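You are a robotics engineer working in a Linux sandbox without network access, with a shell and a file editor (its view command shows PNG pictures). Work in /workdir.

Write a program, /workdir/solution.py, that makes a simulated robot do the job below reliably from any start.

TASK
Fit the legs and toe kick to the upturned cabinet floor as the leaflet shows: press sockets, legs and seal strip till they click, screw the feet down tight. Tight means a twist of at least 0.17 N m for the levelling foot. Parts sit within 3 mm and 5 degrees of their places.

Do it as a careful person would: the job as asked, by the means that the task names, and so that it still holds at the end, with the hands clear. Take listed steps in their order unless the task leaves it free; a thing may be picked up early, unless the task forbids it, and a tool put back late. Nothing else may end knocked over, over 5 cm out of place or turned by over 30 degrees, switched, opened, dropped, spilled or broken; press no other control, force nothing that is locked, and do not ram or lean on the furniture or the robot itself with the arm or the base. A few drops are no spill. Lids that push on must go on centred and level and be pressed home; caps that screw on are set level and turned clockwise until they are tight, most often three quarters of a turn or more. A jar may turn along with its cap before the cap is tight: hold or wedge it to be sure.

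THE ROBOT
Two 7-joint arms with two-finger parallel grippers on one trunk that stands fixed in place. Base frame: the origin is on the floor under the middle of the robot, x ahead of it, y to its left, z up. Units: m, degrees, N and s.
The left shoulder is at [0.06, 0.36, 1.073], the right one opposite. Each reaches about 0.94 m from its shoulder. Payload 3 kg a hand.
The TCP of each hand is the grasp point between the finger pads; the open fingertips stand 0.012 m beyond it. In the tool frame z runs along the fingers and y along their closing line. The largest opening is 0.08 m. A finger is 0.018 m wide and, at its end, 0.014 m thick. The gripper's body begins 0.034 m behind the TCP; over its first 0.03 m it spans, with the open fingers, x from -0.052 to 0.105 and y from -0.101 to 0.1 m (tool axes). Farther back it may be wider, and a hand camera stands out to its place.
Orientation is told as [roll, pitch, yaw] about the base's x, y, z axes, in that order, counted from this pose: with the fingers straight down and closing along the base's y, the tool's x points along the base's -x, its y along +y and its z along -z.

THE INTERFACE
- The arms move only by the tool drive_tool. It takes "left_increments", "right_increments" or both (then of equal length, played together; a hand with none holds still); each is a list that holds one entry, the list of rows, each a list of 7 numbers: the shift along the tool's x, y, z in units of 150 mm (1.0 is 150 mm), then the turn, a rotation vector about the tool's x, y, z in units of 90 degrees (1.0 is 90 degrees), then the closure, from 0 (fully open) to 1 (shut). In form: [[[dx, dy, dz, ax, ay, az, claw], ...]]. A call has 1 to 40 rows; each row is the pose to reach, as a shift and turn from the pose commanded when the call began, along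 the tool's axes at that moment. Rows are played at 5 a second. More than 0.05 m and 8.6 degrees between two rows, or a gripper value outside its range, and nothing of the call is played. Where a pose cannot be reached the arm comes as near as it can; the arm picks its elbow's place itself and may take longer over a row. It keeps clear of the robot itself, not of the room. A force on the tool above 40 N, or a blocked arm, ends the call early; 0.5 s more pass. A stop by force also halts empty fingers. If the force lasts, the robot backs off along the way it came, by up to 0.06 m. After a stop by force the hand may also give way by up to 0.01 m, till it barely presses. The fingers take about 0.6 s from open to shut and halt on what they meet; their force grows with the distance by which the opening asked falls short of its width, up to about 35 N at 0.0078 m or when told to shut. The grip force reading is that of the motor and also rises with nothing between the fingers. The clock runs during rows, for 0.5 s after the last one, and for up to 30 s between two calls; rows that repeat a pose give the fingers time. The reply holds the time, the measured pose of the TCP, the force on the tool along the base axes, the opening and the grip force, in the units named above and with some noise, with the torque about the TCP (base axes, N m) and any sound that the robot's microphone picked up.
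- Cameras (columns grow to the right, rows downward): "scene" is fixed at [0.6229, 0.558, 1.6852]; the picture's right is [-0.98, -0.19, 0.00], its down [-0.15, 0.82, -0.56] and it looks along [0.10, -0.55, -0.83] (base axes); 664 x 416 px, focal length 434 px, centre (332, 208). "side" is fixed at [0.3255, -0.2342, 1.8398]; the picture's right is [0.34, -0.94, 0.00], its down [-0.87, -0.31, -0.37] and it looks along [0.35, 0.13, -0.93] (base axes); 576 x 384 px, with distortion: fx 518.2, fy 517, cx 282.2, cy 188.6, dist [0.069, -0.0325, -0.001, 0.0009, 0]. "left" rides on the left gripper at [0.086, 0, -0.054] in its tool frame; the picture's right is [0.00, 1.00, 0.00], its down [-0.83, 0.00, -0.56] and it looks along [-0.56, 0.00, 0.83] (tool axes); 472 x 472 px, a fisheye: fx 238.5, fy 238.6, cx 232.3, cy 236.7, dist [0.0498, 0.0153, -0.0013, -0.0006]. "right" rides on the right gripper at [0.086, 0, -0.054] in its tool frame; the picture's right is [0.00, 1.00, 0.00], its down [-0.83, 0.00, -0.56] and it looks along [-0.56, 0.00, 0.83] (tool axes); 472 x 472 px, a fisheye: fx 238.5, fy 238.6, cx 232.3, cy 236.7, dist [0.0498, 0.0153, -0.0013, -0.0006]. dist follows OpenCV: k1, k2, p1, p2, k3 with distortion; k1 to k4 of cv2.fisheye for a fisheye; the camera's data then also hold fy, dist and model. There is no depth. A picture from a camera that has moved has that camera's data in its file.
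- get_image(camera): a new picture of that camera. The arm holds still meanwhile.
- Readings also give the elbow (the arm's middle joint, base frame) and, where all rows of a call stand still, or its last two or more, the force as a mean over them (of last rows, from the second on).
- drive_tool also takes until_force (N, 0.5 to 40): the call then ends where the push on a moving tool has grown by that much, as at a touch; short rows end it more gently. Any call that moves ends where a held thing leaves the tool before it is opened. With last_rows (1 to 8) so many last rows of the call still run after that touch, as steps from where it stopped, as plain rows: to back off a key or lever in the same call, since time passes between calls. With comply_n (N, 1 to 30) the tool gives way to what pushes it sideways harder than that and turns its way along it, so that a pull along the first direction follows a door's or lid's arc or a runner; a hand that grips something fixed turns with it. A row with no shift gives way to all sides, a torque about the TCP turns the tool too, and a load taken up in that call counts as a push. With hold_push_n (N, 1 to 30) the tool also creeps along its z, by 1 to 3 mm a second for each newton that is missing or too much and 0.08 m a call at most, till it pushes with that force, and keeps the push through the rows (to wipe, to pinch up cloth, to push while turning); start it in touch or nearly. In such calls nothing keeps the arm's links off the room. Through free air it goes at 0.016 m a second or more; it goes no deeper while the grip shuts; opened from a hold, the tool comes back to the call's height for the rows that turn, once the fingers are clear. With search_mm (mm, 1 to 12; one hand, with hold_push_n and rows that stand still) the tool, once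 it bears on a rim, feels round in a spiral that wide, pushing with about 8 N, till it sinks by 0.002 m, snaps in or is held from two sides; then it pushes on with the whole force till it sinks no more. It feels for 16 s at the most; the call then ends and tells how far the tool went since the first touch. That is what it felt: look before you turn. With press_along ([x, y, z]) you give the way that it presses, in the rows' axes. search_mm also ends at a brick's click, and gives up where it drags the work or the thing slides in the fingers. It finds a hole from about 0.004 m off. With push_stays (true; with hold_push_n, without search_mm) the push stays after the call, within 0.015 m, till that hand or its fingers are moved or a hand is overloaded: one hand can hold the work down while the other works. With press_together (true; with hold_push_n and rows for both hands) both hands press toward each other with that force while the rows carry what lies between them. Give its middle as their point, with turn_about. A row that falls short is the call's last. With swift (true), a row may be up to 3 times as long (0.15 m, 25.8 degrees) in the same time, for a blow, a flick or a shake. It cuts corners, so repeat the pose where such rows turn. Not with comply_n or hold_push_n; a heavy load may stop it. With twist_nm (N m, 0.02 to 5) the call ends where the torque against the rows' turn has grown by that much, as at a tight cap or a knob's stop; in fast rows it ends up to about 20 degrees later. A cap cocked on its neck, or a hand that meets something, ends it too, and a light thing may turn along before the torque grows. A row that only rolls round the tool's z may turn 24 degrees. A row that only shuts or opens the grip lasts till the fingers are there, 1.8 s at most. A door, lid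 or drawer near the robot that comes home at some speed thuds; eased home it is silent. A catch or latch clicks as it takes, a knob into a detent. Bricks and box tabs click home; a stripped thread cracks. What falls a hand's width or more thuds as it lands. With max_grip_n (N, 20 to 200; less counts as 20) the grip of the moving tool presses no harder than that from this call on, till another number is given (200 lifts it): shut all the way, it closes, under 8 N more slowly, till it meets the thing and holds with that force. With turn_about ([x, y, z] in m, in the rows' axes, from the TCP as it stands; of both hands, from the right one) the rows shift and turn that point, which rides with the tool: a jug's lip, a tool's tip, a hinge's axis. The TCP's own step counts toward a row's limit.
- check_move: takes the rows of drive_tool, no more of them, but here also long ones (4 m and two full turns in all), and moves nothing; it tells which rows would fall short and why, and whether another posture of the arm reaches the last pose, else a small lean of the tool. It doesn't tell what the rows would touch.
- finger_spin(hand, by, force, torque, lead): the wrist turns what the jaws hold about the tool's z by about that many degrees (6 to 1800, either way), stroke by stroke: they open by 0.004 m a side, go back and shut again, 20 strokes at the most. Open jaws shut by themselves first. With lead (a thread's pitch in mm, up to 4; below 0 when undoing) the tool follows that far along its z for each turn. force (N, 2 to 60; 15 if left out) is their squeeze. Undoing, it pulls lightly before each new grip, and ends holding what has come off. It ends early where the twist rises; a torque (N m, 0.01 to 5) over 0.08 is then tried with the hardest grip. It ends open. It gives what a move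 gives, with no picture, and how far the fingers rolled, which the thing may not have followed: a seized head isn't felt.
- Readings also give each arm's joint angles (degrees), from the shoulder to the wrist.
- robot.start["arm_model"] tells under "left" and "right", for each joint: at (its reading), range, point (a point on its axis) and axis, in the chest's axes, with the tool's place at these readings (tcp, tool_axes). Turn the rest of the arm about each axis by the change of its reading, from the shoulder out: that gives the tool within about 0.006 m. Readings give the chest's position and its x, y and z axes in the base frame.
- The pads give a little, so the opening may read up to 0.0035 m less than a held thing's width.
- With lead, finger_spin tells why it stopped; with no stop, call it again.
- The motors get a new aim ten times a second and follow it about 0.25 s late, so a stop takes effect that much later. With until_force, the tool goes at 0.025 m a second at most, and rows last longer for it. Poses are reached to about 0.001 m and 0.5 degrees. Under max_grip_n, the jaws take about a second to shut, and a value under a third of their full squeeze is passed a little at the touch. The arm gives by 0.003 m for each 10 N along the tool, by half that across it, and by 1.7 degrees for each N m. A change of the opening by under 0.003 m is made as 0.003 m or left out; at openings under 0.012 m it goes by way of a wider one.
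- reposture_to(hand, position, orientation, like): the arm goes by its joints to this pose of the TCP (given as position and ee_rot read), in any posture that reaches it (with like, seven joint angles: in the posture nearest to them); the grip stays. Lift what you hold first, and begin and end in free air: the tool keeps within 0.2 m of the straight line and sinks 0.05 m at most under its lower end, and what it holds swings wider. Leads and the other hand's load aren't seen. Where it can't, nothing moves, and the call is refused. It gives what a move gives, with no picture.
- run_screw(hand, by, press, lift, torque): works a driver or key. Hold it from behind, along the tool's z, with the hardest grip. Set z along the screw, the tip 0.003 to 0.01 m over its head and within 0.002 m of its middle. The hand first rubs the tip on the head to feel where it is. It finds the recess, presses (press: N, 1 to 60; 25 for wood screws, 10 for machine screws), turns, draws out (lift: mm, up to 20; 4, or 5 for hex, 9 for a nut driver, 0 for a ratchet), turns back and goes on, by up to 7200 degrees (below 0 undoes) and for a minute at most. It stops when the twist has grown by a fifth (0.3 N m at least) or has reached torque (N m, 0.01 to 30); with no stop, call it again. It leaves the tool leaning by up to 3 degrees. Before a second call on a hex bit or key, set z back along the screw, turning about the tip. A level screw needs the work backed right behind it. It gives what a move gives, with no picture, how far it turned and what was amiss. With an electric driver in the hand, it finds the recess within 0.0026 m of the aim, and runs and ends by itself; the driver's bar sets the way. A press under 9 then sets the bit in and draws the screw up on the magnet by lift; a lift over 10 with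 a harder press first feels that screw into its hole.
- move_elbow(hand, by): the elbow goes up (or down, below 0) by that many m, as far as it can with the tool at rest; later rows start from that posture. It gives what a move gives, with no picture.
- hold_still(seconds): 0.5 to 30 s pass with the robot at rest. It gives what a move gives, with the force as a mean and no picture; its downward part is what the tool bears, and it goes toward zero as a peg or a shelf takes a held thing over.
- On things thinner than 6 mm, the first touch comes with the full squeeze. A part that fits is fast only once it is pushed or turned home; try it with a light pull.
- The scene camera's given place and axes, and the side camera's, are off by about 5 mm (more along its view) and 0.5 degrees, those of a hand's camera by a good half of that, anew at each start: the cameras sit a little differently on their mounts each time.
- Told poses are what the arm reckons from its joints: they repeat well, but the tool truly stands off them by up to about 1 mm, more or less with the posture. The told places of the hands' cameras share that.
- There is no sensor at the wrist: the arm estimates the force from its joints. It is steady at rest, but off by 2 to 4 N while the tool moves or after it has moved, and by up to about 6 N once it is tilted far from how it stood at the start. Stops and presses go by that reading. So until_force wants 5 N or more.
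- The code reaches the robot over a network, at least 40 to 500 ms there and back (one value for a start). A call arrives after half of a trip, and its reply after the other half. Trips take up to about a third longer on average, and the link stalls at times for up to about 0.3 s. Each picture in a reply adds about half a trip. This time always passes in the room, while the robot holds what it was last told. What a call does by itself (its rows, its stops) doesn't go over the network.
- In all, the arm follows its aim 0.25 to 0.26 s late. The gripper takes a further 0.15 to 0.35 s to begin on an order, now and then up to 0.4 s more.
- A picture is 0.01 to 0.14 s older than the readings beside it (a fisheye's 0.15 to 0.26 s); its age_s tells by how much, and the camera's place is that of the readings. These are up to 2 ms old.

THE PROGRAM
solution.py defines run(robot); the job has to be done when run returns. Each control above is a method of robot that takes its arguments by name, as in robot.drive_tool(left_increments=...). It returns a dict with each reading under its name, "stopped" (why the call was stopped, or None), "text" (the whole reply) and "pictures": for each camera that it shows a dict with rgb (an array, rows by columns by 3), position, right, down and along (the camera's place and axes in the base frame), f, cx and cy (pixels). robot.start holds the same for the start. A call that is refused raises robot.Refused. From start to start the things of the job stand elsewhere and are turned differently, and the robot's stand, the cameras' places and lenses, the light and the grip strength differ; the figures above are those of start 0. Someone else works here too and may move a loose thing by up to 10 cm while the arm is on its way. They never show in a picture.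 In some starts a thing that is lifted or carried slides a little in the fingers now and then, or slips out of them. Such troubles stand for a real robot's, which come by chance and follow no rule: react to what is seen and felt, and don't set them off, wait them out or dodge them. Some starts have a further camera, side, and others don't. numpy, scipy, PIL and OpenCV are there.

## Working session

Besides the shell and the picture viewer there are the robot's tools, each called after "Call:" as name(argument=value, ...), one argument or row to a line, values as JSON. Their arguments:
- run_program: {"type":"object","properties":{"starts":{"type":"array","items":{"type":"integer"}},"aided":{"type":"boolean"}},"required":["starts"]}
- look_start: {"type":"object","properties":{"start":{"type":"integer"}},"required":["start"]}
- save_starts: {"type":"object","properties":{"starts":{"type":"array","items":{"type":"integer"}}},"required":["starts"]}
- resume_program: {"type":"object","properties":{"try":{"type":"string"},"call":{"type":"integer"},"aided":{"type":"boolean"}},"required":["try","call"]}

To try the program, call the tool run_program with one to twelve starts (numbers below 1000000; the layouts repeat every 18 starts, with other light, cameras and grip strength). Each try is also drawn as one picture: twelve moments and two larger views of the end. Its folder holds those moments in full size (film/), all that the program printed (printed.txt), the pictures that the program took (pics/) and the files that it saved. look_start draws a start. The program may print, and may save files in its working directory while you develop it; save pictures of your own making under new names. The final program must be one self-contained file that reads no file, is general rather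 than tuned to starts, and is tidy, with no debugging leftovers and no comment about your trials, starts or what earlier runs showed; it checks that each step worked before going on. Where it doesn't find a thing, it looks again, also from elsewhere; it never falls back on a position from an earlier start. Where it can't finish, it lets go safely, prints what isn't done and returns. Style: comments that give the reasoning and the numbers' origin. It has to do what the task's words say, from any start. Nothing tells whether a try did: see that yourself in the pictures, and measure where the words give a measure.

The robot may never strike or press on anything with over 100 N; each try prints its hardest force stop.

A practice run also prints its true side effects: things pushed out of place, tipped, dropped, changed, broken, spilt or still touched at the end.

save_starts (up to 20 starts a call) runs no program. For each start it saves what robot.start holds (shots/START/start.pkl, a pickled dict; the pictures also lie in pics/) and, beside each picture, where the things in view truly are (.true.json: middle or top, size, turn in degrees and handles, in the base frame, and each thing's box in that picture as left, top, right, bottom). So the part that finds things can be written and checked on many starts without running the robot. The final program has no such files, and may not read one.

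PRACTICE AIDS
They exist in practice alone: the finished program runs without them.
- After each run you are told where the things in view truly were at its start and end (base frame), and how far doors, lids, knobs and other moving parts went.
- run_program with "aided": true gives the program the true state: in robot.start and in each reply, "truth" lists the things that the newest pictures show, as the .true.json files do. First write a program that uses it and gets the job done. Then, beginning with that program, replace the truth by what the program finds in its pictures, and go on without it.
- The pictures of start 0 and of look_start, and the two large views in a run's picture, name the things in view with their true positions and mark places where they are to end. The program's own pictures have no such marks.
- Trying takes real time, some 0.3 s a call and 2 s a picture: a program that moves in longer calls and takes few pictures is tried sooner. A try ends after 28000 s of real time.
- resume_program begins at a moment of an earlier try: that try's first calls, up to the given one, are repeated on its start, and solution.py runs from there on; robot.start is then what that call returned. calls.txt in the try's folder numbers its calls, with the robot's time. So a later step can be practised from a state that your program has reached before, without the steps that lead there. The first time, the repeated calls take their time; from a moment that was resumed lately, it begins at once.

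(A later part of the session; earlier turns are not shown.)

Call:
run_program(
  starts=[103,104,105,106,107,108,109,110,111,112,113,114],
  aided=true,
)

```text
start 103: the program ran to its end; ended at 1367 s after 722 calls; force stops 0; side effects: none; picture: runs/059_start103/film.png
truly, at the start (base frame, m): toe kick board middle [0.693, -0.401, 0.76], turned -175.0 degrees; leg socket middle [0.758, 0.143, 0.74], turned -165.0 degrees; leg socket middle [0.586, 0.119, 0.74], turned 83.0 degrees; leg socket middle [0.707, 0.345, 0.74], turned 164.0 degrees; leg socket middle [0.566, 0.216, 0.74], turned 173.0 degrees; cabinet leg middle [0.665, 0.109, 0.736], turned 104.0 degrees; cabinet leg middle [0.67, 0.242, 0.736], turned 50.0 degrees; cabinet leg middle [0.792, 0.31, 0.736], turned 64.0 degrees; cabinet leg middle [0.935, 0.294, 0.736], turned 67.0 degrees; levelling foot middle [0.595, -0.29, 0.736], turned -98.0 degrees; levelling foot middle [0.673, -0.299, 0.736], turned -85.0 degrees; levelling foot middle [0.756, -0.292, 0.736], turned -67.0 degrees; levelling foot middle [0.884, -0.381, 0.736], turned -136.0 degrees; floor seal strip middle [0.704, -0.489, 0.73], turned -174.0 degrees; door plank middle [0.655, 0.428, 0.732], turned 0.0 degrees; cabinet floor panel middle [0.688, -0.085, 0.729], turned -90.0 degrees
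truly, at the end (base frame, m): toe kick board middle [0.629, -0.085, 0.778], turned -90.0 degrees; leg socket middle [0.642, 0.009, 0.748], turned 180.0 degrees; leg socket middle [0.772, -0.181, 0.748], turned 0.0 degrees; leg socket middle [0.642, -0.181, 0.748], turned 0.0 degrees; leg socket middle [0.772, 0.009, 0.748], turned 180.0 degrees; cabinet leg middle [0.772, 0.009, 0.783], turned -61.0 degrees; cabinet leg middle [0.772, -0.181, 0.783], turned 60.0 degrees; cabinet leg middle [0.642, 0.009, 0.783], turned 75.0 degrees; cabinet leg middle [0.642, -0.181, 0.783], turned 123.0 degrees; levelling foot middle [0.772, -0.181, 0.824], turned 22.0 degrees; levelling foot middle [0.642, 0.009, 0.824], turned 20.0 degrees; levelling foot middle [0.772, 0.009, 0.824], turned 98.0 degrees; levelling foot middle [0.642, -0.181, 0.824], turned 30.0 degrees; floor seal strip middle [0.604, -0.085, 0.819], turned -90.0 degrees; door plank middle [0.655, 0.578, 0.732], turned 0.0 degrees; door plank middle [0.655, 0.503, 0.732], turned 0.0 degrees
All parts are fitted.

start 104: the program ran to its end; ended at 1290 s after 695 calls; force stops 0; side effects: none; picture: runs/059_start104/film.png
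truly, at the start (base frame, m): toe kick board middle [0.697, -0.387, 0.76], turned 178.0 degrees; leg socket middle [0.583, 0.318, 0.74], turned 115.0 degrees; leg socket middle [0.713, 0.202, 0.74], turned -43.0 degrees; leg socket middle [0.542, 0.106, 0.74], turned 178.0 degrees; leg socket middle [0.746, 0.112, 0.74], turned 82.0 degrees; cabinet leg middle [0.644, 0.109, 0.736], turned 128.0 degrees; cabinet leg middle [0.7, 0.305, 0.736], turned 58.0 degrees; cabinet leg middle [0.539, 0.19, 0.736], turned 94.0 degrees; cabinet leg middle [0.921, 0.32, 0.736], turned -88.0 degrees; levelling foot middle [0.569, -0.305, 0.736], turned -95.0 degrees; levelling foot middle [0.697, -0.289, 0.736], turned -89.0 degrees; levelling foot middle [0.912, -0.309, 0.736], turned 94.0 degrees; levelling foot middle [0.819, -0.285, 0.736], turned 156.0 degrees; floor seal strip middle [0.761, -0.48, 0.73], turned 3.0 degrees; door plank middle [0.655, 0.428, 0.732], turned 0.0 degrees; cabinet floor panel middle [0.688, -0.085, 0.729], turned -90.0 degrees
truly, at the end (base frame, m): toe kick board middle [0.629, -0.087, 0.778], turned -90.0 degrees; leg socket middle [0.642, 0.009, 0.748], turned 90.0 degrees; leg socket middle [0.772, 0.009, 0.748], turned 0.0 degrees; leg socket middle [0.772, -0.181, 0.748], turned 180.0 degrees; leg socket middle [0.642, -0.181, 0.748], turned 90.0 degrees; cabinet leg middle [0.642, 0.009, 0.783], turned -74.0 degrees; cabinet leg middle [0.772, -0.181, 0.783], turned 60.0 degrees; cabinet leg middle [0.772, 0.009, 0.783], turned -30.0 degrees; cabinet leg middle [0.642, -0.181, 0.783], turned 22.0 degrees; levelling foot middle [0.772, 0.009, 0.824], turned 70.0 degrees; levelling foot middle [0.772, -0.181, 0.824], turned 2.0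 degrees; levelling foot middle [0.642, -0.181, 0.824], turned 4.0 degrees; levelling foot middle [0.642, 0.009, 0.824], turned -99.0 degrees; floor seal strip middle [0.604, -0.087, 0.819], turned 90.0 degrees; door plank middle [0.655, 0.578, 0.732], turned 0.0 degrees; door plank middle [0.655, 0.503, 0.732], turned 0.0 degrees
All parts are fitted.

start 105: the program ran to its end; ended at 1317 s after 722 calls; force stops 1, the hardest at 40 N; side effects: none; picture: runs/059_start105/film.png
truly, at the start (base frame, m): toe kick board middle [0.671, -0.373, 0.76], turned -4.0 degrees; leg socket middle [0.736, 0.217, 0.74], turned -74.0 degrees; leg socket middle [0.698, 0.106, 0.74], turned 43.0 degrees; leg socket middle [0.551, 0.088, 0.74], turned 87.0 degrees; leg socket middle [0.601, 0.257, 0.74], turned 32.0 degrees; cabinet leg middle [0.89, 0.267, 0.736], turned 174.0 degrees; cabinet leg middle [0.797, 0.363, 0.736], turned -76.0 degrees; cabinet leg middle [0.571, 0.167, 0.736], turned -138.0 degrees; cabinet leg middle [0.774, 0.095, 0.736], turned 148.0 degrees; levelling foot middle [0.567, -0.276, 0.736], turned -91.0 degrees; levelling foot middle [0.668, -0.285, 0.736], turned -104.0 degrees; levelling foot middle [0.777, -0.274, 0.736], turned -97.0 degrees; levelling foot middle [0.854, -0.377, 0.736], turned 73.0 degrees; floor seal strip middle [0.739, -0.484, 0.73], turned 0.0 degrees; cabinet floor panel middle [0.688, -0.085, 0.729], turned -90.0 degrees
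truly, at the end (base frame, m): toe kick board middle [0.629, -0.086, 0.778], turned -90.0 degrees; leg socket middle [0.642, 0.01, 0.748], turned -90.0 degrees; leg socket middle [0.642, -0.18, 0.748], turned 90.0 degrees; leg socket middle [0.772, -0.18, 0.748], turned 0.0 degrees; leg socket middle [0.772, 0.01, 0.748], turned 91.0 degrees; cabinet leg middle [0.642, -0.18, 0.783], turned 70.0 degrees; cabinet leg middle [0.772, 0.01, 0.783], turned 45.0 degrees; cabinet leg middle [0.772, -0.18, 0.783], turned 60.0 degrees; cabinet leg middle [0.642, 0.01, 0.783], turned -65.0 degrees; levelling foot middle [0.772, -0.18, 0.824], turned 14.0 degrees; levelling foot middle [0.642, 0.01, 0.824], turned 1.0 degrees; levelling foot middle [0.772, 0.01, 0.824], turned 53.0 degrees; levelling foot middle [0.642, -0.18, 0.824], turned -107.0 degrees; floor seal strip middle [0.603, -0.086, 0.819], turned 90.0 degrees; door plank middle [0.655, 0.578, 0.732], turned 0.0 degrees; door plank middle [0.655, 0.503, 0.732], turned 0.0 degrees
All parts are fitted.

start 106: the program ran to its end; ended at 1251 s after 668 calls; force stops 0; side effects: none; picture: runs/059_start106/film.png
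truly, at the start (base frame, m): toe kick board middle [0.668, -0.37, 0.76], turned -179.0 degrees; leg socket middle [0.628, 0.126, 0.74], turned -88.0 degrees; leg socket middle [0.59, 0.276, 0.74], turned -32.0 degrees; leg socket middle [0.757, 0.231, 0.74], turned 65.0 degrees; leg socket middle [0.757, 0.139, 0.74], turned -104.0 degrees; cabinet leg middle [0.834, 0.339, 0.736], turned -8.0 degrees; cabinet leg middle [0.667, 0.212, 0.736], turned 89.0 degrees; cabinet leg middle [0.85, 0.235, 0.736], turned 175.0 degrees; cabinet leg middle [0.542, 0.153, 0.736], turned 66.0 degrees; levelling foot middle [0.578, -0.278, 0.736], turned -177.0 degrees; levelling foot middle [0.669, -0.281, 0.736], turned -87.0 degrees; levelling foot middle [0.815, -0.287, 0.736], turned -82.0 degrees; levelling foot middle [0.902, -0.325, 0.736], turned 30.0 degrees; floor seal strip middle [0.678, -0.441, 0.73], turned 1.0 degrees; cabinet floor panel middle [0.688, -0.085, 0.729], turned -90.0 degrees; door plank middle [0.655, 0.428, 0.732], turned 0.0 degrees
truly, at the end (base frame, m): toe kick board middle [0.629, -0.086, 0.778], turned -90.0 degrees; leg socket middle [0.772, -0.181, 0.748], turned -90.0 degrees; leg socket middle [0.642, -0.181, 0.748], turned 0.0 degrees; leg socket middle [0.772, 0.009, 0.748], turned 90.0 degrees; leg socket middle [0.642, 0.009, 0.748], turned -90.0 degrees; cabinet leg middle [0.772, -0.181, 0.783], turned 60.0 degrees; cabinet leg middle [0.642, 0.009, 0.783], turned 74.0 degrees; cabinet leg middle [0.642, -0.181, 0.783], turned 60.0 degrees; cabinet leg middle [0.772, 0.009, 0.783], turned -58.0 degrees; levelling foot middle [0.642, 0.009, 0.824], turned -114.0 degrees; levelling foot middle [0.772, -0.181, 0.824], turned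 -4.0 degrees; levelling foot middle [0.772, 0.009, 0.824], turned 67.0 degrees; levelling foot middle [0.642, -0.181, 0.824], turned 150.0 degrees; floor seal strip middle [0.603, -0.086, 0.819], turned 90.0 degrees; door plank middle [0.655, 0.578, 0.732], turned 0.0 degrees; door plank middle [0.655, 0.503, 0.732], turned 0.0 degrees
All parts are fitted.

start 107: the program ran to its end; ended at 1658 s after 755 calls; force stops 0; side effects: none; picture: runs/059_start107/film.png
truly, at the start (base frame, m): toe kick board middle [0.833, -0.386, 0.76], turned 175.0 degrees; leg socket middle [0.611, 0.124, 0.74], turned -36.0 degrees; leg socket middle [0.598, 0.295, 0.74], turned 69.0 degrees; leg socket middle [0.766, 0.126, 0.74], turned -98.0 degrees; leg socket middle [0.675, 0.209, 0.74], turned -79.0 degrees; cabinet leg middle [0.773, 0.222, 0.736], turned 156.0 degrees; cabinet leg middle [0.897, 0.264, 0.736], turned 32.0 degrees; cabinet leg middle [0.741, 0.365, 0.736], turned 164.0 degrees; cabinet leg middle [0.825, 0.326, 0.736], turned -85.0 degrees; levelling foot middle [0.64, -0.357, 0.736], turned 92.0 degrees; levelling foot middle [0.636, -0.269, 0.736], turned -87.0 degrees; levelling foot middle [0.862, -0.286, 0.736], turned 9.0 degrees; levelling foot middle [0.582, -0.435, 0.736], turned -57.0 degrees; floor seal strip middle [0.81, -0.493, 0.73], turned 171.0 degrees; cabinet floor panel middle [0.688, -0.085, 0.729], turned -90.0 degrees
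truly, at the end (base frame, m): toe kick board middle [0.63, -0.085, 0.778], turned -90.0 degrees; leg socket middle [0.772, -0.18, 0.748], turned -90.0 degrees; leg socket middle [0.773, 0.01, 0.748], turned 90.0 degrees; leg socket middle [0.642, -0.18, 0.748], turned -90.0 degrees; leg socket middle [0.643, 0.01, 0.748], turned -90.0 degrees; cabinet leg middle [0.643, 0.01, 0.783], turned 76.0 degrees; cabinet leg middle [0.642, -0.18, 0.783], turned 116.0 degrees; cabinet leg middle [0.773, 0.01, 0.783], turned 120.0 degrees; cabinet leg middle [0.772, -0.18, 0.783], turned 60.0 degrees; levelling foot middle [0.773, 0.01, 0.824], turned -133.0 degrees; levelling foot middle [0.643, 0.01, 0.824], turned 18.0 degrees; levelling foot middle [0.642, -0.18, 0.824], turned 130.0 degrees; levelling foot middle [0.772, -0.18, 0.824], turned 78.0 degrees; floor seal strip middle [0.604, -0.085, 0.818], turned -90.0 degrees; door plank middle [0.655, 0.578, 0.732], turned 0.0 degrees; door plank middle [0.655, 0.503, 0.732], turned 0.0 degrees
Trouble: the leg is not where it was.
All parts are fitted.

start 108: the program ran to its end; ended at 1427 s after 722 calls; force stops 0; side effects: none; picture: runs/059_start108/film.png
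truly, at the start (base frame, m): toe kick board middle [0.692, -0.389, 0.76], turned 180.0 degrees; leg socket middle [0.612, 0.118, 0.74], turned 137.0 degrees; leg socket middle [0.781, 0.343, 0.74], turned -28.0 degrees; leg socket middle [0.708, 0.124, 0.74], turned 65.0 degrees; leg socket middle [0.925, 0.328, 0.74], turned -129.0 degrees; cabinet leg middle [0.706, 0.285, 0.736], turned -97.0 degrees; cabinet leg middle [0.811, 0.249, 0.736], turned 162.0 degrees; cabinet leg middle [0.917, 0.25, 0.736], turned 176.0 degrees; cabinet leg middle [0.606, 0.234, 0.736], turned 99.0 degrees; levelling foot middle [0.583, -0.266, 0.736], turned -176.0 degrees; levelling foot middle [0.652, -0.294, 0.736], turned -93.0 degrees; levelling foot middle [0.784, -0.295, 0.736], turned 34.0 degrees; levelling foot middle [0.891, -0.347, 0.736], turned -23.0 degrees; floor seal strip middle [0.7, -0.488, 0.73], turned 171.0 degrees; cabinet floor panel middle [0.688, -0.085, 0.729], turned -90.0 degrees; door plank middle [0.655, 0.428, 0.732], turned 0.0 degrees
truly, at the end (base frame, m): toe kick board middle [0.63, -0.085, 0.778], turned -90.0 degrees; leg socket middle [0.773, 0.009, 0.748], turned -180.0 degrees; leg socket middle [0.643, 0.01, 0.748], turned -91.0 degrees; leg socket middle [0.772, -0.181, 0.748], turned 90.0 degrees; leg socket middle [0.642, -0.18, 0.748], turned 90.0 degrees; cabinet leg middle [0.773, 0.009, 0.783], turned 45.0 degrees; cabinet leg middle [0.772, -0.181, 0.783], turned 60.0 degrees; cabinet leg middle [0.642, -0.18, 0.783], turned 26.0 degrees; cabinet leg middle [0.643, 0.01, 0.783], turned -75.0 degrees; levelling foot middle [0.643, 0.01, 0.824], turned 38.0 degrees; levelling foot middle [0.772, -0.181, 0.824], turned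 -48.0 degrees; levelling foot middle [0.773, 0.009, 0.824], turned 93.0 degrees; levelling foot middle [0.642, -0.18, 0.824], turned 97.0 degrees; floor seal strip middle [0.605, -0.085, 0.818], turned -90.0 degrees; door plank middle [0.655, 0.503, 0.732], turned 0.0 degrees; door plank middle [0.655, 0.428, 0.732], turned 0.0 degrees
All parts are fitted.

start 109: the program ran to its end; ended at 1856 s after 802 calls; force stops 1, the hardest at 40 N; side effects: none; picture: runs/059_start109/film.png
truly, at the start (base frame, m): toe kick board middle [0.774, -0.395, 0.76], turned -179.0 degrees; leg socket middle [0.568, 0.316, 0.74], turned 157.0 degrees; leg socket middle [0.768, 0.132, 0.74], turned -166.0 degrees; leg socket middle [0.561, 0.197, 0.74], turned 110.0 degrees; leg socket middle [0.677, 0.357, 0.74], turned -87.0 degrees; cabinet leg middle [0.671, 0.221, 0.736], turned 48.0 degrees; cabinet leg middle [0.785, 0.236, 0.736], turned 95.0 degrees; cabinet leg middle [0.934, 0.252, 0.736], turned 170.0 degrees; cabinet leg middle [0.811, 0.355, 0.736], turned 75.0 degrees; levelling foot middle [0.571, -0.28, 0.736], turned -108.0 degrees; levelling foot middle [0.656, -0.285, 0.736], turned -74.0 degrees; levelling foot middle [0.742, -0.285, 0.736], turned -110.0 degrees; levelling foot middle [0.869, -0.288, 0.736], turned -110.0 degrees; floor seal strip middle [0.68, -0.502, 0.73], turned 0.0 degrees; cabinet floor panel middle [0.688, -0.085, 0.729], turned -90.0 degrees; door plank middle [0.655, 0.428, 0.732], turned 0.0 degrees
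truly, at the end (base frame, m): toe kick board middle [0.63, -0.086, 0.778], turned -90.0 degrees; leg socket middle [0.773, 0.009, 0.748], turned -180.0 degrees; leg socket middle [0.643, 0.009, 0.748], turned 180.0 degrees; leg socket middle [0.773, -0.181, 0.748], turned 90.0 degrees; leg socket middle [0.643, -0.181, 0.748], turned -180.0 degrees; cabinet leg middle [0.773, 0.009, 0.783], turned 30.0 degrees; cabinet leg middle [0.643, 0.009, 0.783], turned 75.0 degrees; cabinet leg middle [0.643, -0.181, 0.783], turned 89.0 degrees; cabinet leg middle [0.773, -0.181, 0.783], turned 60.0 degrees; levelling foot middle [0.643, 0.009, 0.824], turned 12.0 degrees; levelling foot middle [0.773, -0.181, 0.824], turned 2.0 degrees; levelling foot middle [0.773, 0.009, 0.824], turned -80.0 degrees; levelling foot middle [0.643, -0.181, 0.824], turned 25.0 degrees; floor seal strip middle [0.605, -0.086, 0.819], turned 90.0 degrees; door plank middle [0.655, 0.578, 0.732], turned 0.0 degrees; door plank middle [0.655, 0.503, 0.732], turned 0.0 degrees
Trouble: the right hand did not get hold of the leg.
Trouble: the leg is not where it was.
All parts are fitted.

start 110: the program ran to its end; ended at 1641 s after 768 calls; force stops 0; side effects: none; picture: runs/059_start110/film.png
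truly, at the start (base frame, m): toe kick board middle [0.835, -0.404, 0.76], turned -3.0 degrees; leg socket middle [0.575, 0.106, 0.74], turned 58.0 degrees; leg socket middle [0.715, 0.319, 0.74], turned 19.0 degrees; leg socket middle [0.637, 0.349, 0.74], turned 171.0 degrees; leg socket middle [0.686, 0.203, 0.74], turned 111.0 degrees; cabinet leg middle [0.69, 0.129, 0.736], turned 2.0 degrees; cabinet leg middle [0.606, 0.26, 0.736], turned -91.0 degrees; cabinet leg middle [0.805, 0.243, 0.736], turned 19.0 degrees; cabinet leg middle [0.876, 0.356, 0.736], turned -41.0 degrees; levelling foot middle [0.611, -0.287, 0.736], turned 30.0 degrees; levelling foot middle [0.721, -0.287, 0.736], turned -70.0 degrees; levelling foot middle [0.628, -0.395, 0.736], turned -101.0 degrees; levelling foot middle [0.827, -0.311, 0.736], turned 26.0 degrees; floor seal strip middle [0.714, -0.489, 0.73], turned 3.0 degrees; door plank middle [0.655, 0.428, 0.732], turned 0.0 degrees; cabinet floor panel middle [0.688, -0.085, 0.729], turned -90.0 degrees
truly, at the end (base frame, m): toe kick board middle [0.629, -0.087, 0.778], turned -90.0 degrees; leg socket middle [0.772, -0.181, 0.748], turned 0.0 degrees; leg socket middle [0.642, 0.009, 0.748], turned 0.0 degrees; leg socket middle [0.642, -0.181, 0.748], turned 89.0 degrees; leg socket middle [0.772, 0.009, 0.748], turned -179.0 degrees; cabinet leg middle [0.642, 0.009, 0.783], turned 75.0 degrees; cabinet leg middle [0.772, 0.009, 0.783], turned 45.0 degrees; cabinet leg middle [0.772, -0.181, 0.783], turned 60.0 degrees; cabinet leg middle [0.642, -0.181, 0.783], turned 60.0 degrees; levelling foot middle [0.772, 0.009, 0.824], turned 166.0 degrees; levelling foot middle [0.772, -0.181, 0.824], turned 34.0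 degrees; levelling foot middle [0.642, 0.009, 0.824], turned 124.0 degrees; levelling foot middle [0.642, -0.181, 0.824], turned 147.0 degrees; floor seal strip middle [0.603, -0.087, 0.818], turned 90.0 degrees; door plank middle [0.655, 0.578, 0.732], turned 0.0 degrees; door plank middle [0.655, 0.503, 0.732], turned 0.0 degrees
Trouble: no part of the next kind is in sight and in reach.
All parts are fitted.

start 111: the program ran to its end; ended at 1422 s after 702 calls; force stops 0; side effects: none; picture: runs/059_start111/film.png
truly, at the start (base frame, m): toe kick board middle [0.684, -0.389, 0.76], turned -176.0 degrees; leg socket middle [0.731, 0.275, 0.74], turned 33.0 degrees; leg socket middle [0.693, 0.123, 0.74], turned 85.0 degrees; leg socket middle [0.771, 0.124, 0.74], turned 23.0 degrees; leg socket middle [0.687, 0.357, 0.74], turned 13.0 degrees; cabinet leg middle [0.598, 0.17, 0.736], turned 71.0 degrees; cabinet leg middle [0.931, 0.374, 0.736], turned 160.0 degrees; cabinet leg middle [0.845, 0.251, 0.736], turned -104.0 degrees; cabinet leg middle [0.582, 0.3, 0.736], turned -14.0 degrees; levelling foot middle [0.58, -0.274, 0.736], turned 147.0 degrees; levelling foot middle [0.677, -0.289, 0.736], turned -92.0 degrees; levelling foot middle [0.768, -0.291, 0.736], turned -77.0 degrees; levelling foot middle [0.896, -0.35, 0.736], turned -98.0 degrees; floor seal strip middle [0.761, -0.484, 0.73], turned -4.0 degrees; cabinet floor panel middle [0.688, -0.085, 0.729], turned -90.0 degrees; door plank middle [0.655, 0.428, 0.732], turned 0.0 degrees
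truly, at the end (base frame, m): toe kick board middle [0.629, -0.087, 0.778], turned -90.0 degrees; leg socket middle [0.772, -0.181, 0.748], turned 0.0 degrees; leg socket middle [0.772, 0.009, 0.748], turned 90.0 degrees; leg socket middle [0.642, 0.009, 0.748], turned 0.0 degrees; leg socket middle [0.642, -0.181, 0.748], turned -90.0 degrees; cabinet leg middle [0.772, 0.009, 0.783], turned -60.0 degrees; cabinet leg middle [0.642, -0.181, 0.783], turned 84.0 degrees; cabinet leg middle [0.642, 0.009, 0.783], turned 60.0 degrees; cabinet leg middle [0.772, -0.181, 0.783], turned 60.0 degrees; levelling foot middle [0.642, 0.009, 0.824], turned -138.0 degrees; levelling foot middle [0.772, -0.181, 0.824], turned -2.0 degrees; levelling foot middle [0.772, 0.009, 0.824], turned 58.0 degrees; levelling foot middle [0.642, -0.181, 0.824], turned 67.0 degrees; floor seal strip middle [0.604, -0.087, 0.818], turned 90.0 degrees; door plank middle [0.655, 0.578, 0.732], turned 0.0 degrees; door plank middle [0.655, 0.503, 0.732], turned 0.0 degrees
All parts are fitted.

start 112: the program ran to its end; ended at 1564 s after 802 calls; force stops 0; side effects: none; picture: runs/059_start112/film.png
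truly, at the start (base frame, m): toe kick board middle [0.694, -0.403, 0.76], turned 178.0 degrees; leg socket middle [0.688, 0.338, 0.74], turned 41.0 degrees; leg socket middle [0.57, 0.113, 0.74], turned 34.0 degrees; leg socket middle [0.579, 0.208, 0.74], turned 27.0 degrees; leg socket middle [0.572, 0.306, 0.74], turned 163.0 degrees; cabinet leg middle [0.731, 0.132, 0.736], turned -48.0 degrees; cabinet leg middle [0.873, 0.308, 0.736], turned 26.0 degrees; cabinet leg middle [0.755, 0.226, 0.736], turned -128.0 degrees; cabinet leg middle [0.654, 0.209, 0.736], turned -79.0 degrees; levelling foot middle [0.579, -0.321, 0.736], turned 86.0 degrees; levelling foot middle [0.678, -0.322, 0.736], turned -96.0 degrees; levelling foot middle [0.765, -0.311, 0.736], turned -94.0 degrees; levelling foot middle [0.94, -0.31, 0.736], turned -102.0 degrees; floor seal strip middle [0.665, -0.491, 0.73], turned 8.0 degrees; door plank middle [0.655, 0.428, 0.732], turned 0.0 degrees; cabinet floor panel middle [0.688, -0.085, 0.729], turned -90.0 degrees
truly, at the end (base frame, m): toe kick board middle [0.63, -0.086, 0.778], turned -90.0 degrees; leg socket middle [0.643, -0.181, 0.748], turned -90.0 degrees; leg socket middle [0.773, -0.181, 0.748], turned 0.0 degrees; leg socket middle [0.643, 0.009, 0.748], turned 0.0 degrees; leg socket middle [0.773, 0.009, 0.748], turned -180.0 degrees; cabinet leg middle [0.643, 0.009, 0.783], turned 75.0 degrees; cabinet leg middle [0.643, -0.181, 0.783], turned 61.0 degrees; cabinet leg middle [0.773, -0.181, 0.783], turned 60.0 degrees; cabinet leg middle [0.773, 0.009, 0.783], turned 45.0 degrees; levelling foot middle [0.643, 0.009, 0.824], turned -139.0 degrees; levelling foot middle [0.773, 0.009, 0.824], turned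 39.0 degrees; levelling foot middle [0.773, -0.181, 0.824], turned 26.0 degrees; levelling foot middle [0.643, -0.181, 0.824], turned -74.0 degrees; floor seal strip middle [0.605, -0.086, 0.819], turned 90.0 degrees; door plank middle [0.655, 0.578, 0.732], turned 0.0 degrees; door plank middle [0.655, 0.503, 0.732], turned 0.0 degrees
Trouble: the foot is not where it was.
All parts are fitted.

start 113: the program ran to its end; ended at 1405 s after 760 calls; force stops 0; side effects: none; picture: runs/059_start113/film.png
truly, at the start (base frame, m): toe kick board middle [0.79, -0.483, 0.76], turned 180.0 degrees; leg socket middle [0.741, 0.101, 0.74], turned 60.0 degrees; leg socket middle [0.674, 0.197, 0.74], turned -105.0 degrees; leg socket middle [0.688, 0.299, 0.74], turned -173.0 degrees; leg socket middle [0.91, 0.328, 0.74], turned 113.0 degrees; cabinet leg middle [0.616, 0.061, 0.736], turned -171.0 degrees; cabinet leg middle [0.58, 0.202, 0.736], turned -133.0 degrees; cabinet leg middle [0.773, 0.207, 0.736], turned 171.0 degrees; cabinet leg middle [0.837, 0.082, 0.736], turned 97.0 degrees; levelling foot middle [0.721, -0.399, 0.736], turned -67.0 degrees; levelling foot middle [0.735, -0.323, 0.736], turned -87.0 degrees; levelling foot middle [0.803, -0.37, 0.736], turned -2.0 degrees; levelling foot middle [0.902, -0.366, 0.736], turned -21.0 degrees; floor seal strip middle [0.747, -0.547, 0.73], turned -1.0 degrees; door plank middle [0.705, 0.378, 0.732], turned 0.0 degrees; cabinet floor panel middle [0.738, -0.135, 0.729], turned -90.0 degrees
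truly, at the end (base frame, m): toe kick board middle [0.68, -0.135, 0.778], turned -90.0 degrees; leg socket middle [0.823, -0.04, 0.748], turned 0.0 degrees; leg socket middle [0.823, -0.23, 0.748], turned -90.0 degrees; leg socket middle [0.693, -0.04, 0.748], turned -180.0 degrees; leg socket middle [0.693, -0.23, 0.748], turned 0.0 degrees; cabinet leg middle [0.693, -0.04, 0.783], turned 75.0 degrees; cabinet leg middle [0.823, -0.04, 0.783], turned 31.0 degrees; cabinet leg middle [0.823, -0.23, 0.783], turned 45.0 degrees; cabinet leg middle [0.693, -0.23, 0.783], turned 66.0 degrees; levelling foot middle [0.823, -0.04, 0.824], turned -51.0 degrees; levelling foot middle [0.693, -0.04, 0.824], turned 3.0 degrees; levelling foot middle [0.823, -0.23, 0.824], turned 148.0 degrees; levelling foot middle [0.693, -0.23, 0.824], turned 100.0 degrees; floor seal strip middle [0.655, -0.135, 0.818], turned 90.0 degrees; door plank middle [0.705, 0.528, 0.732], turned 0.0 degrees; door plank middle [0.705, 0.453, 0.732], turned 0.0 degrees
All parts are fitted.

start 114: the program ran to its end; ended at 1294 s after 704 calls; force stops 0; side effects: none; picture: runs/059_start114/film.png
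truly, at the start (base frame, m): toe kick board middle [0.816, -0.399, 0.76], turned -176.0 degrees; leg socket middle [0.725, 0.339, 0.74], turned -105.0 degrees; leg socket middle [0.56, 0.312, 0.74], turned -2.0 degrees; leg socket middle [0.809, 0.324, 0.74], turned 104.0 degrees; leg socket middle [0.78, 0.206, 0.74], turned -167.0 degrees; cabinet leg middle [0.705, 0.252, 0.736], turned -76.0 degrees; cabinet leg middle [0.749, 0.105, 0.736], turned -24.0 degrees; cabinet leg middle [0.917, 0.258, 0.736], turned -51.0 degrees; cabinet leg middle [0.628, 0.107, 0.736], turned 12.0 degrees; levelling foot middle [0.579, -0.346, 0.736], turned 168.0 degrees; levelling foot middle [0.659, -0.311, 0.736], turned -97.0 degrees; levelling foot middle [0.755, -0.277, 0.736], turned -103.0 degrees; levelling foot middle [0.865, -0.289, 0.736], turned -106.0 degrees; floor seal strip middle [0.664, -0.472, 0.73], turned 179.0 degrees; cabinet floor panel middle [0.688, -0.085, 0.729], turned -90.0 degrees
truly, at the end (base frame, m): toe kick board middle [0.629, -0.087, 0.778], turned -90.0 degrees; leg socket middle [0.642, -0.181, 0.748], turned 1.0 degrees; leg socket middle [0.772, 0.009, 0.748], turned 0.0 degrees; leg socket middle [0.772, -0.181, 0.748], turned 0.0 degrees; leg socket middle [0.642, 0.009, 0.748], turned 180.0 degrees; cabinet leg middle [0.772, 0.009, 0.783], turned 45.0 degrees; cabinet leg middle [0.772, -0.181, 0.783], turned -53.0 degrees; cabinet leg middle [0.642, -0.181, 0.783], turned 45.0 degrees; cabinet leg middle [0.642, 0.009, 0.783], turned -75.0 degrees; levelling foot middle [0.772, 0.009, 0.824], turned -42.0 degrees; levelling foot middle [0.642, 0.009, 0.824], turned 24.0 degrees; levelling foot middle [0.772, -0.181, 0.824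], turned 17.0 degrees; levelling foot middle [0.642, -0.181, 0.824], turned -4.0 degrees; floor seal strip middle [0.604, -0.087, 0.818], turned -90.0 degrees; door plank middle [0.655, 0.578, 0.732], turned 0.0 degrees; door plank middle [0.655, 0.503, 0.732], turned 0.0 degrees
Trouble: the leg is not where it was.
All parts are fitted.
```

```bash
cd /workdir/dev; cat T; for s in 107 109 110 112 114; do echo "== $s"; W=220 ./T 059_start$s "Trouble" 8 4 | head -40; done
```

```text
#!/bin/bash
# T run pattern before after : calls around the troubles
for n in $(grep "PRINT Trouble: .*$2" /workdir/runs/$1*/log.txt | cut -c2-5); do echo "--- $1 $n"; ./C $1 $((n-$3)) $((n+$4)) | sed "s/ J \[.*sw -*[0-9]*//; s/ T \[[^]]*\]//; s/'stops so far': '[^']*'//; s/spread.*seen/seen/"; done
== 107
== 109
== 110
== 112
== 114
```

```bash
cd /workdir/dev && ls ../runs | tail -14; ls ../runs/059_start107 | head -8; cat C; grep -n "Trouble" ../runs/059_start1{07,09,10,12,14}/log.txt | cut -c1-200
```

```text
057_start99
058_start95
059_start103
059_start104
059_start105
059_start106
059_start107
059_start108
059_start109
059_start110
059_start111
059_start112
059_start113
059_start114
calls.txt
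film
film.png
log.txt
pics
printed.txt
s102.pkl
s112.pkl
#!/bin/bash
grep -v "genexpr\|fit tumbled" /workdir/runs/$1*/log.txt | awk -v a=${2:-0} -v b=${3:-99999} '{s=substr($0,2,4)+0; if(s>=a && s<=b) print}' | sed 's/  */ /g; s/stopped in row//; s/the force on the tool changed by as much as was asked.*/touch/' | cut -c1-${W:-230}
../runs/059_start107/log.txt:428:[ 297  622.0] PRINT Trouble: the leg is not where it was.
../runs/059_start109/log.txt:471:[ 339  736.2] PRINT Trouble: the right hand did not get hold of the leg.
../runs/059_start109/log.txt:501:[ 358  802.3] PRINT Trouble: the leg is not where it was.
../runs/059_start110/log.txt:954:[ 702 1416.3] PRINT Trouble: no part of the next kind is in sight and in reach.
../runs/059_start112/log.txt:861:[ 614 1128.2] PRINT Trouble: the foot is not where it was.
../runs/059_start114/log.txt:312:[ 218  377.7] PRINT Trouble: the leg is not where it was.
```

```bash
cd /workdir/dev && W=200 ./C 059_start109 322 362 | sed "s/ J \[.*sw -*[0-9]*//; s/ T \[[^]]*\]//" | head -80; echo; W=200 ./C 059_start110 690 712 | sed "s/ J \[.*sw -*[0-9]*//; s/ T \[[^]]*\]//" | head -50
```

```text
[ 322 700.9] . l 5 [649.6 171. 813.4] [0.3, -40.5, -65.3] F [1.2, 1.2, 0.7] o 0.0304 42.0 
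[ 323 705.3] . l 19 {'until_force': 5} [649.7 170.7 783.5] [0.4, -40.5, -65.3] F [0.8, 2.5, 2.1] o 0.0304 42.7 STOP  17 (left hand): t
[ 324 706.9] . l 4 {'until_force': 5} [649.7 170.6 783.5] [0.3, -40.5, -65.3] F [0.7, 2.4, 1.8] o 0.0304 42.1 STOP  3 (left hand): tou
[ 325 708.2] . l 1 [649.6 170.7 783.4] [0.3, -41.0, -65.3] F [0.8, 2.4, 0.9] o 0.0442 0.1 
[ 326 709.7] . l move_elbow {'hand': 'left', 'by': 0.3} [649.7 170.3 783.6] [0.3, -41.0, -65.3] F [0.8, 1.0, 1.3] o 0.0442 0.0 
[ 327 711.5] . l 4 [633.1 206.2 829.2] [0.4, -41.0, -65.3] F [1.3, 0.6, 0.7] o 0.0442 0.0 
[ 327 711.5] ADVANCE leg 3
[ 327 711.5] found 
[ 327 711.5] > choose_grasp list function 3
[ 327 711.5] < choose_grasp Grasp(right leg@[652.5 164.2 757.7] g0 [652.27 163.98 773.44] lean [ 3.54 -3.54] yaw 45.0 cost 14) 1.0s 
[ 327 711.5] > take Grasp(right leg@[652.5 164.2 757.7] g0 [652.27 163.98 773.44] lean [ 3.54 -3.54] yaw 45.0 cost 14)
[ 328 714.7] . l 6 [625.2 285.5 888.5] [-9.0, -30.5, -47.7] F [0.3, 0.9, -0.1] o 0.0442 0.2 
[ 329 716.9] . l 6 [616.7 381.5 940.7] [-11.1, -17.6, -31.1] F [0.7, -0.6, 0.1] o 0.0442 0.1 
[ 330 719.0] . l 6 [607.7 479.3 994. ] [-7.2, -5.9, -14.5] F [0.3, -0.2, -0.6] o 0.0442 0.0 
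[ 331 721.4] . l 7 [ 599.7 561. 1019.3] [0.0, -0.1, 0.0] F [0.3, -1.4, -0.3] o 0.0442 0.1 
[ 332 723.6] . r 6 [ 642.5 -257.8 984.3] [0.9, -1.4, 13.4] F [-0.2, -2.0, 0.4] o 0.046 0.0 
[ 333 725.7] . r 6 [645.6 -48.6 914.7] [0.8, -3.0, 29.2] F [0.5, -0.7, 0.8] o 0.046 0.0 
[ 334 727.2] . r move_elbow {'hand': 'right', 'by': 0.3} [645.5 -48.5 914.6] [0.9, -3.0, 29.2] F [1.1, -0.1, 0.0] o 0.046 0.1 
[ 335 729.7] . r 8 [647.6 160.7 834. ] [0.3, -5.1, 44.8] F [0.2, 1.0, -0.3] o 0.046 0.0 
[ 336 729.7] look 45 right 
[ 337 731.8] . r 2 [650.4 161.6 819.5] [0.3, -5.1, 44.8] F [0.4, -0.5, 0.8] o 0.046 0.1 
[ 338 734.9] . r 10 {'until_force': 7} [653.3 164.6 774.8] [0.3, -5.2, 44.8] F [0.4, -0.4, 1.9] o 0.046 0.1 
[ 339 736.2] . r 2 {'max_grip_n': 200} [652.6 165. 774.5] [0.0, -5.0, 44.9] F [0.0, -0.6, 0.7] o 0.0412 0.1 {'stops so far': '1, the hard
[ 339 736.2] PRINT Trouble: the right hand did not get hold of the leg.
[ 339 736.2] > back_off
[ 340 737.7] . r 1 [652.6 165. 774.6] [0.0, -5.0, 44.9] F [0.2, -0.3, 0.1] o 0.0512 0.0 {'stops so far': '1, the hardest at 40 N'} 
[ 341 740.9] . r 11 {'until_force': 7} [649.9 162.1 825.2] [0.0, -5.1, 44.9] F [-0.6, -0.4, 1.1] o 0.0512 0.0 {'stops so far': '1, the 
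[ 341 740.9] ADVANCE leg 3
[ 341 740.9] > survey left [688.33 -86.74 738.7 ] lean [0. 0.] yaw -179.8 tuple
[ 342 743.1] . r 6 [646.7 -12. 897.1] [0.9, -3.7, 31.5] F [0.4, -1.4, 0.5] o 0.0512 0.0 {'stops so far': '1, the hardest at 40 N'} 
[ 343 745.4] . r 6 [ 643.7 -221.4 970.2] [1.0, -1.7, 16.1] F [0.0, 0.0, -0.7] o 0.0512 0.1 {'stops so far': '1, the hardest at 40 N'}
[ 344 747.9] . r 8 [ 639.7 -430.1 1030.5] [-0.3, 0.1, 0.2] F [-0.4, -1.3, 0.2] o 0.0512 0.1 {'stops so far': '1, the hardest at 40 N'} 
[ 345 750.9] . l 6 [ 628.9 392.2 1008. ] [-0.1, 4.9, -0.2] F [0.1, -0.8, 0.2] o 0.0442 0.0 {'stops so far': '1, the hardest at 40 N'} 
[ 346 754.1] . l 7 [658.5 223.9 988.3] [0.1, 9.8, 0.1] F [0.4, -0.5, 0.2] o 0.0442 0.2 {'stops so far': '1, the hardest at 40 N'} 
[ 347 754.1] look 46 left 
[ 348 757.4] . l 8 [813.9 224.6 988.6] [-0.2, 0.2, 0.1] F [0.4, -0.2, -0.1] o 0.0442 0.1 {'stops so far': '1, the hardest at 40 N'} 
[ 349 757.4] look 47 left 
[ 350 760.2] . l 6 [790.8 245. 988.5] [3.0, 3.0, -31.6] F [-1.4, -0.6, -0.4] o 0.0442 0.1 {'stops so far': '1, the hardest at 40 N'} 
[ 351 762.4] . l 6 [762.8 270.2 988.6] [0.9, 9.0, -68.6] F [-0.2, -0.4, 0.0] o 0.0442 0.1 {'stops so far': '1, the hardest at 40 N'} 
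[ 352 763.9] . l 3 [757.9 273.9 989. ] [-0.1, 9.9, -74.9] F [0.3, -0.9, 0.7] o 0.0442 0.0 {'stops so far': '1, the hardest at 40 N'} 
[ 353 763.9] look 48 left 
[ 353 763.9] < survey list 0.2s 
[ 353 763.9] found leg90@[801.5 573. 736.8] 0.70 | leg90@[593.8 573. 736.8] 0.67 | leg90@[707.4 573.6 736.8] 0.64
[ 353 763.9] found leg@[652.3 163.3 757.7] 0.96
[ 353 763.9] > choose_grasp list function 3
[ 353 763.9] > choose_grasp list function
[ 353 763.9] < choose_grasp Grasp(left leg90@[593.8 573. 736.8] g0 [581.82 572.83 740.55] lean [0. 0.] yaw 0.6 cost 0) 0.1s 
[ 353 763.9] > take Grasp(left leg90@[593.8 573. 736.8] g0 [581.82 572.83 740.55] lean [0. 0.] yaw 0.6 cost 0)
[ 354 795.1] . l 6 [717.7 341.9 963.1] [2.3, 7.3, -57.5] F [-1.5, -1.6, -0.5] o 0.0442 0.1 {'stops so far': '1, the hardest at 40 N'} 
[ 355 797.5] . l 6 [670.1 424.4 911.8] [3.0, 3.9, -37.1] F [-0.5, -0.5, -0.7] o 0.0442 0.1 {'stops so far': '1, the hardest at 40 N'} 
[ 356 799.9] . l 6 [622.1 505.6 859.9] [2.0, 1.1, -16.4] F [-0.6, -0.4, -0.1] o 0.0442 0.0 {'stops so far': '1, the hardest at 40 N'} 
[ 357 802.3] . l 7 [581.9 574.3 800.8] [0.0, -0.1, 0.6] F [0.0, 0.4, -0.3] o 0.0442 0.2 {'stops so far': '1, the hardest at 40 N'} 
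[ 358 802.3] look 49 left 
[ 358 802.3] PRINT Trouble: the leg is not where it was.
[ 358 802.3] > back_off
[ 359 804.7] . l 1 [582. 574.3 800.6] [0.0, -0.1, 0.6] F [0.0, 0.4, -0.2] o 0.0542 0.0 {'stops so far': '1, the hardest at 40 N'} 
[ 360 807.9] . l 11 {'until_force': 7} [581.9 573.8 851. ] [0.0, -0.1, 0.6] F [-0.7, -0.3, -1.3] o 0.0542 0.0 {'stops so far': '1, the
[ 360 807.9] ADVANCE leg 3
[ 360 807.9] > survey left [688.33 -86.74 738.7 ] lean [0. 0.] yaw -179.8 tuple
[ 361 810.0] . l 6 [616.3 414.5 926.1] [0.3, 4.4, 0.2] F [-0.1, 0.7, -1.0] o 0.0542 0.0 {'stops so far': '1, the hardest at 40 N'} 
[ 362 812.6] . l 8 [658.3 224. 988.7] [-0.1, 10.0, 0.0] F [-0.2, 0.2, -1.5] o 0.0542 0.1 {'stops so far': '1, the hardest at 40 N'} 

[ 690 1395.1] . r 6 [ 640.4 -181.3 841.4] [-0.3, 0.3, -40.8] F [0.5, -1.5, 0.9] o 0.0642 0.2 
[ 691 1397.0] . r 6 [ 640.7 -181.1 843.2] [-0.1, 0.1, -2.1] F [1.4, -2.0, 1.1] o 0.0642 0.0 
[ 692 1399.0] . r 6 [ 642.1 -182.1 843.5] [0.2, 0.2, 37.0] F [0.2, -0.9, -0.4] o 0.0642 0.1 
[ 693 1400.9] . r 6 [ 641.5 -181.3 843.7] [0.0, -0.1, 75.9] F [0.7, -1.1, 0.4] o 0.0642 0.0 
[ 694 1402.8] . r 6 [ 641.4 -181.4 843.4] [-0.1, 0.2, 115.0] F [-0.8, -1.6, -0.2] o 0.0642 0.1 
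[ 695 1404.8] . r 6 [ 641.6 -181.3 843.6] [-0.1, 0.4, 153.8] F [-0.9, -1.7, -0.4] o 0.0642 0.0 
[ 696 1406.6] . r 6 [ 641.9 -181.7 839. ] [0.1, -0.1, 179.9] F [0.1, -1.2, -0.4] o 0.0642 0.0 
[ 697 1408.5] . r 2 {'max_grip_n': 25} [ 641.9 -181.7 839.1] [0.1, -0.1, 179.9] F [0.2, -1.0, -0.4] o 0.049 22.8 
[ 698 1411.6] . r 12 {'hold_push_n': 5, 'twist_nm': 0.5} [ 641.5 -181.1 838.9] [0.1, 0.1, 134.2] F [0.7, -0.1, 0.1] o 0.0494 23.1 STOP  7
[ 699 1413.5] . r 6 [ 641.7 -181.3 839.1] [0.0, 0.1, 123.6] F [0.1, -2.0, 0.4] o 0.0494 22.4 
[ 700 1414.8] . r 1 [ 641.7 -181.3 839.1] [0.0, 0.1, 122.6] F [-0.2, -1.4, 0.0] o 0.0642 0.1 
[ 700 1414.8] stroke 255 proud 1.7 twist 0.51
[ 701 1416.3] . r 4 [ 642.1 -181. 898.8] [0.0, 0.1, 122.6] F [1.2, -1.2, -1.0] o 0.0642 0.1 
[ 702 1416.3] look 73 right 
[ 702 1416.3] fit sight_foot [73] 1 step [ 0.58 -0.11 -3.65 0. 0. 0. ] spread [0.25 0.3 0.49 0. 0. 0. ] seen 1.00 sup 0.75
[ 702 1416.3] ADVANCE seal strip None
[ 702 1416.3] found 
[ 702 1416.3] > choose_grasp list function None
[ 702 1416.3] > choose_grasp list function
[ 702 1416.3] > choose_grasp list method
[ 702 1416.3] < choose_grasp None 41.3s 
[ 702 1416.3] > rake list
[ 702 1416.3] PRINT Trouble: no part of the next kind is in sight and in reach.
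[ 702 1416.3] > back_off
[ 703 1447.7] . r 1 [ 642.1 -181.1 898.5] [0.0, 0.1, 122.6] F [1.2, -1.3, -1.1] o 0.0745 0.0 
[ 704 1450.4] . r 10 {'until_force': 7} [ 641.7 -181.3 948.9] [0.0, 0.1, 122.5] F [-0.5, -1.1, -1.0] o 0.0745 0.1 
[ 704 1450.4] ADVANCE seal strip None
[ 704 1450.4] > survey right [685.86 -86.77 738.1 ] lean [0. 0.] yaw 179.9 tuple
[ 705 1452.4] . r 6 [ 640.6 -174.3 963. ] [2.5, 0.0, 90.1] F [-0.2, -1.4, -1.0] o 0.0745 0.1 
[ 706 1454.3] . r 6 [ 638.7 -167.2 975.8] [4.5, 3.9, 51.6] F [1.1, -1.6, 0.2] o 0.0745 0.0 
[ 707 1456.2] . r 6 [ 636.6 -159.3 987. ] [2.1, 8.7, 12.8] F [0.4, -1.0, 0.2] o 0.0745 0.0 
[ 708 1457.7] . r 4 [ 636.4 -156.9 987.8] [0.0, 10.1, 0.2] F [0.6, -0.5, 0.8] o 0.0745 0.0 
[ 709 1457.7] look 74 right 
[ 710 1459.9] . r 6 [ 665. -169. 988.5] [0.4, 8.0, 33.7] F [0.4, -1.2, -0.2] o 0.0745 0.0 
[ 711 1461.8] . r 6 [ 700.2 -184.2 988. ] [-0.4, 9.5, 73.3] F [0.3, -1.9, -0.5] o 0.0745 0.0 
[ 712 1463.1] . r 3 [ 706.2 -187. 988.3] [0.3, 10.0, 80.1] F [0.3, -1.8, -0.5] o 0.0745 0.2 
```

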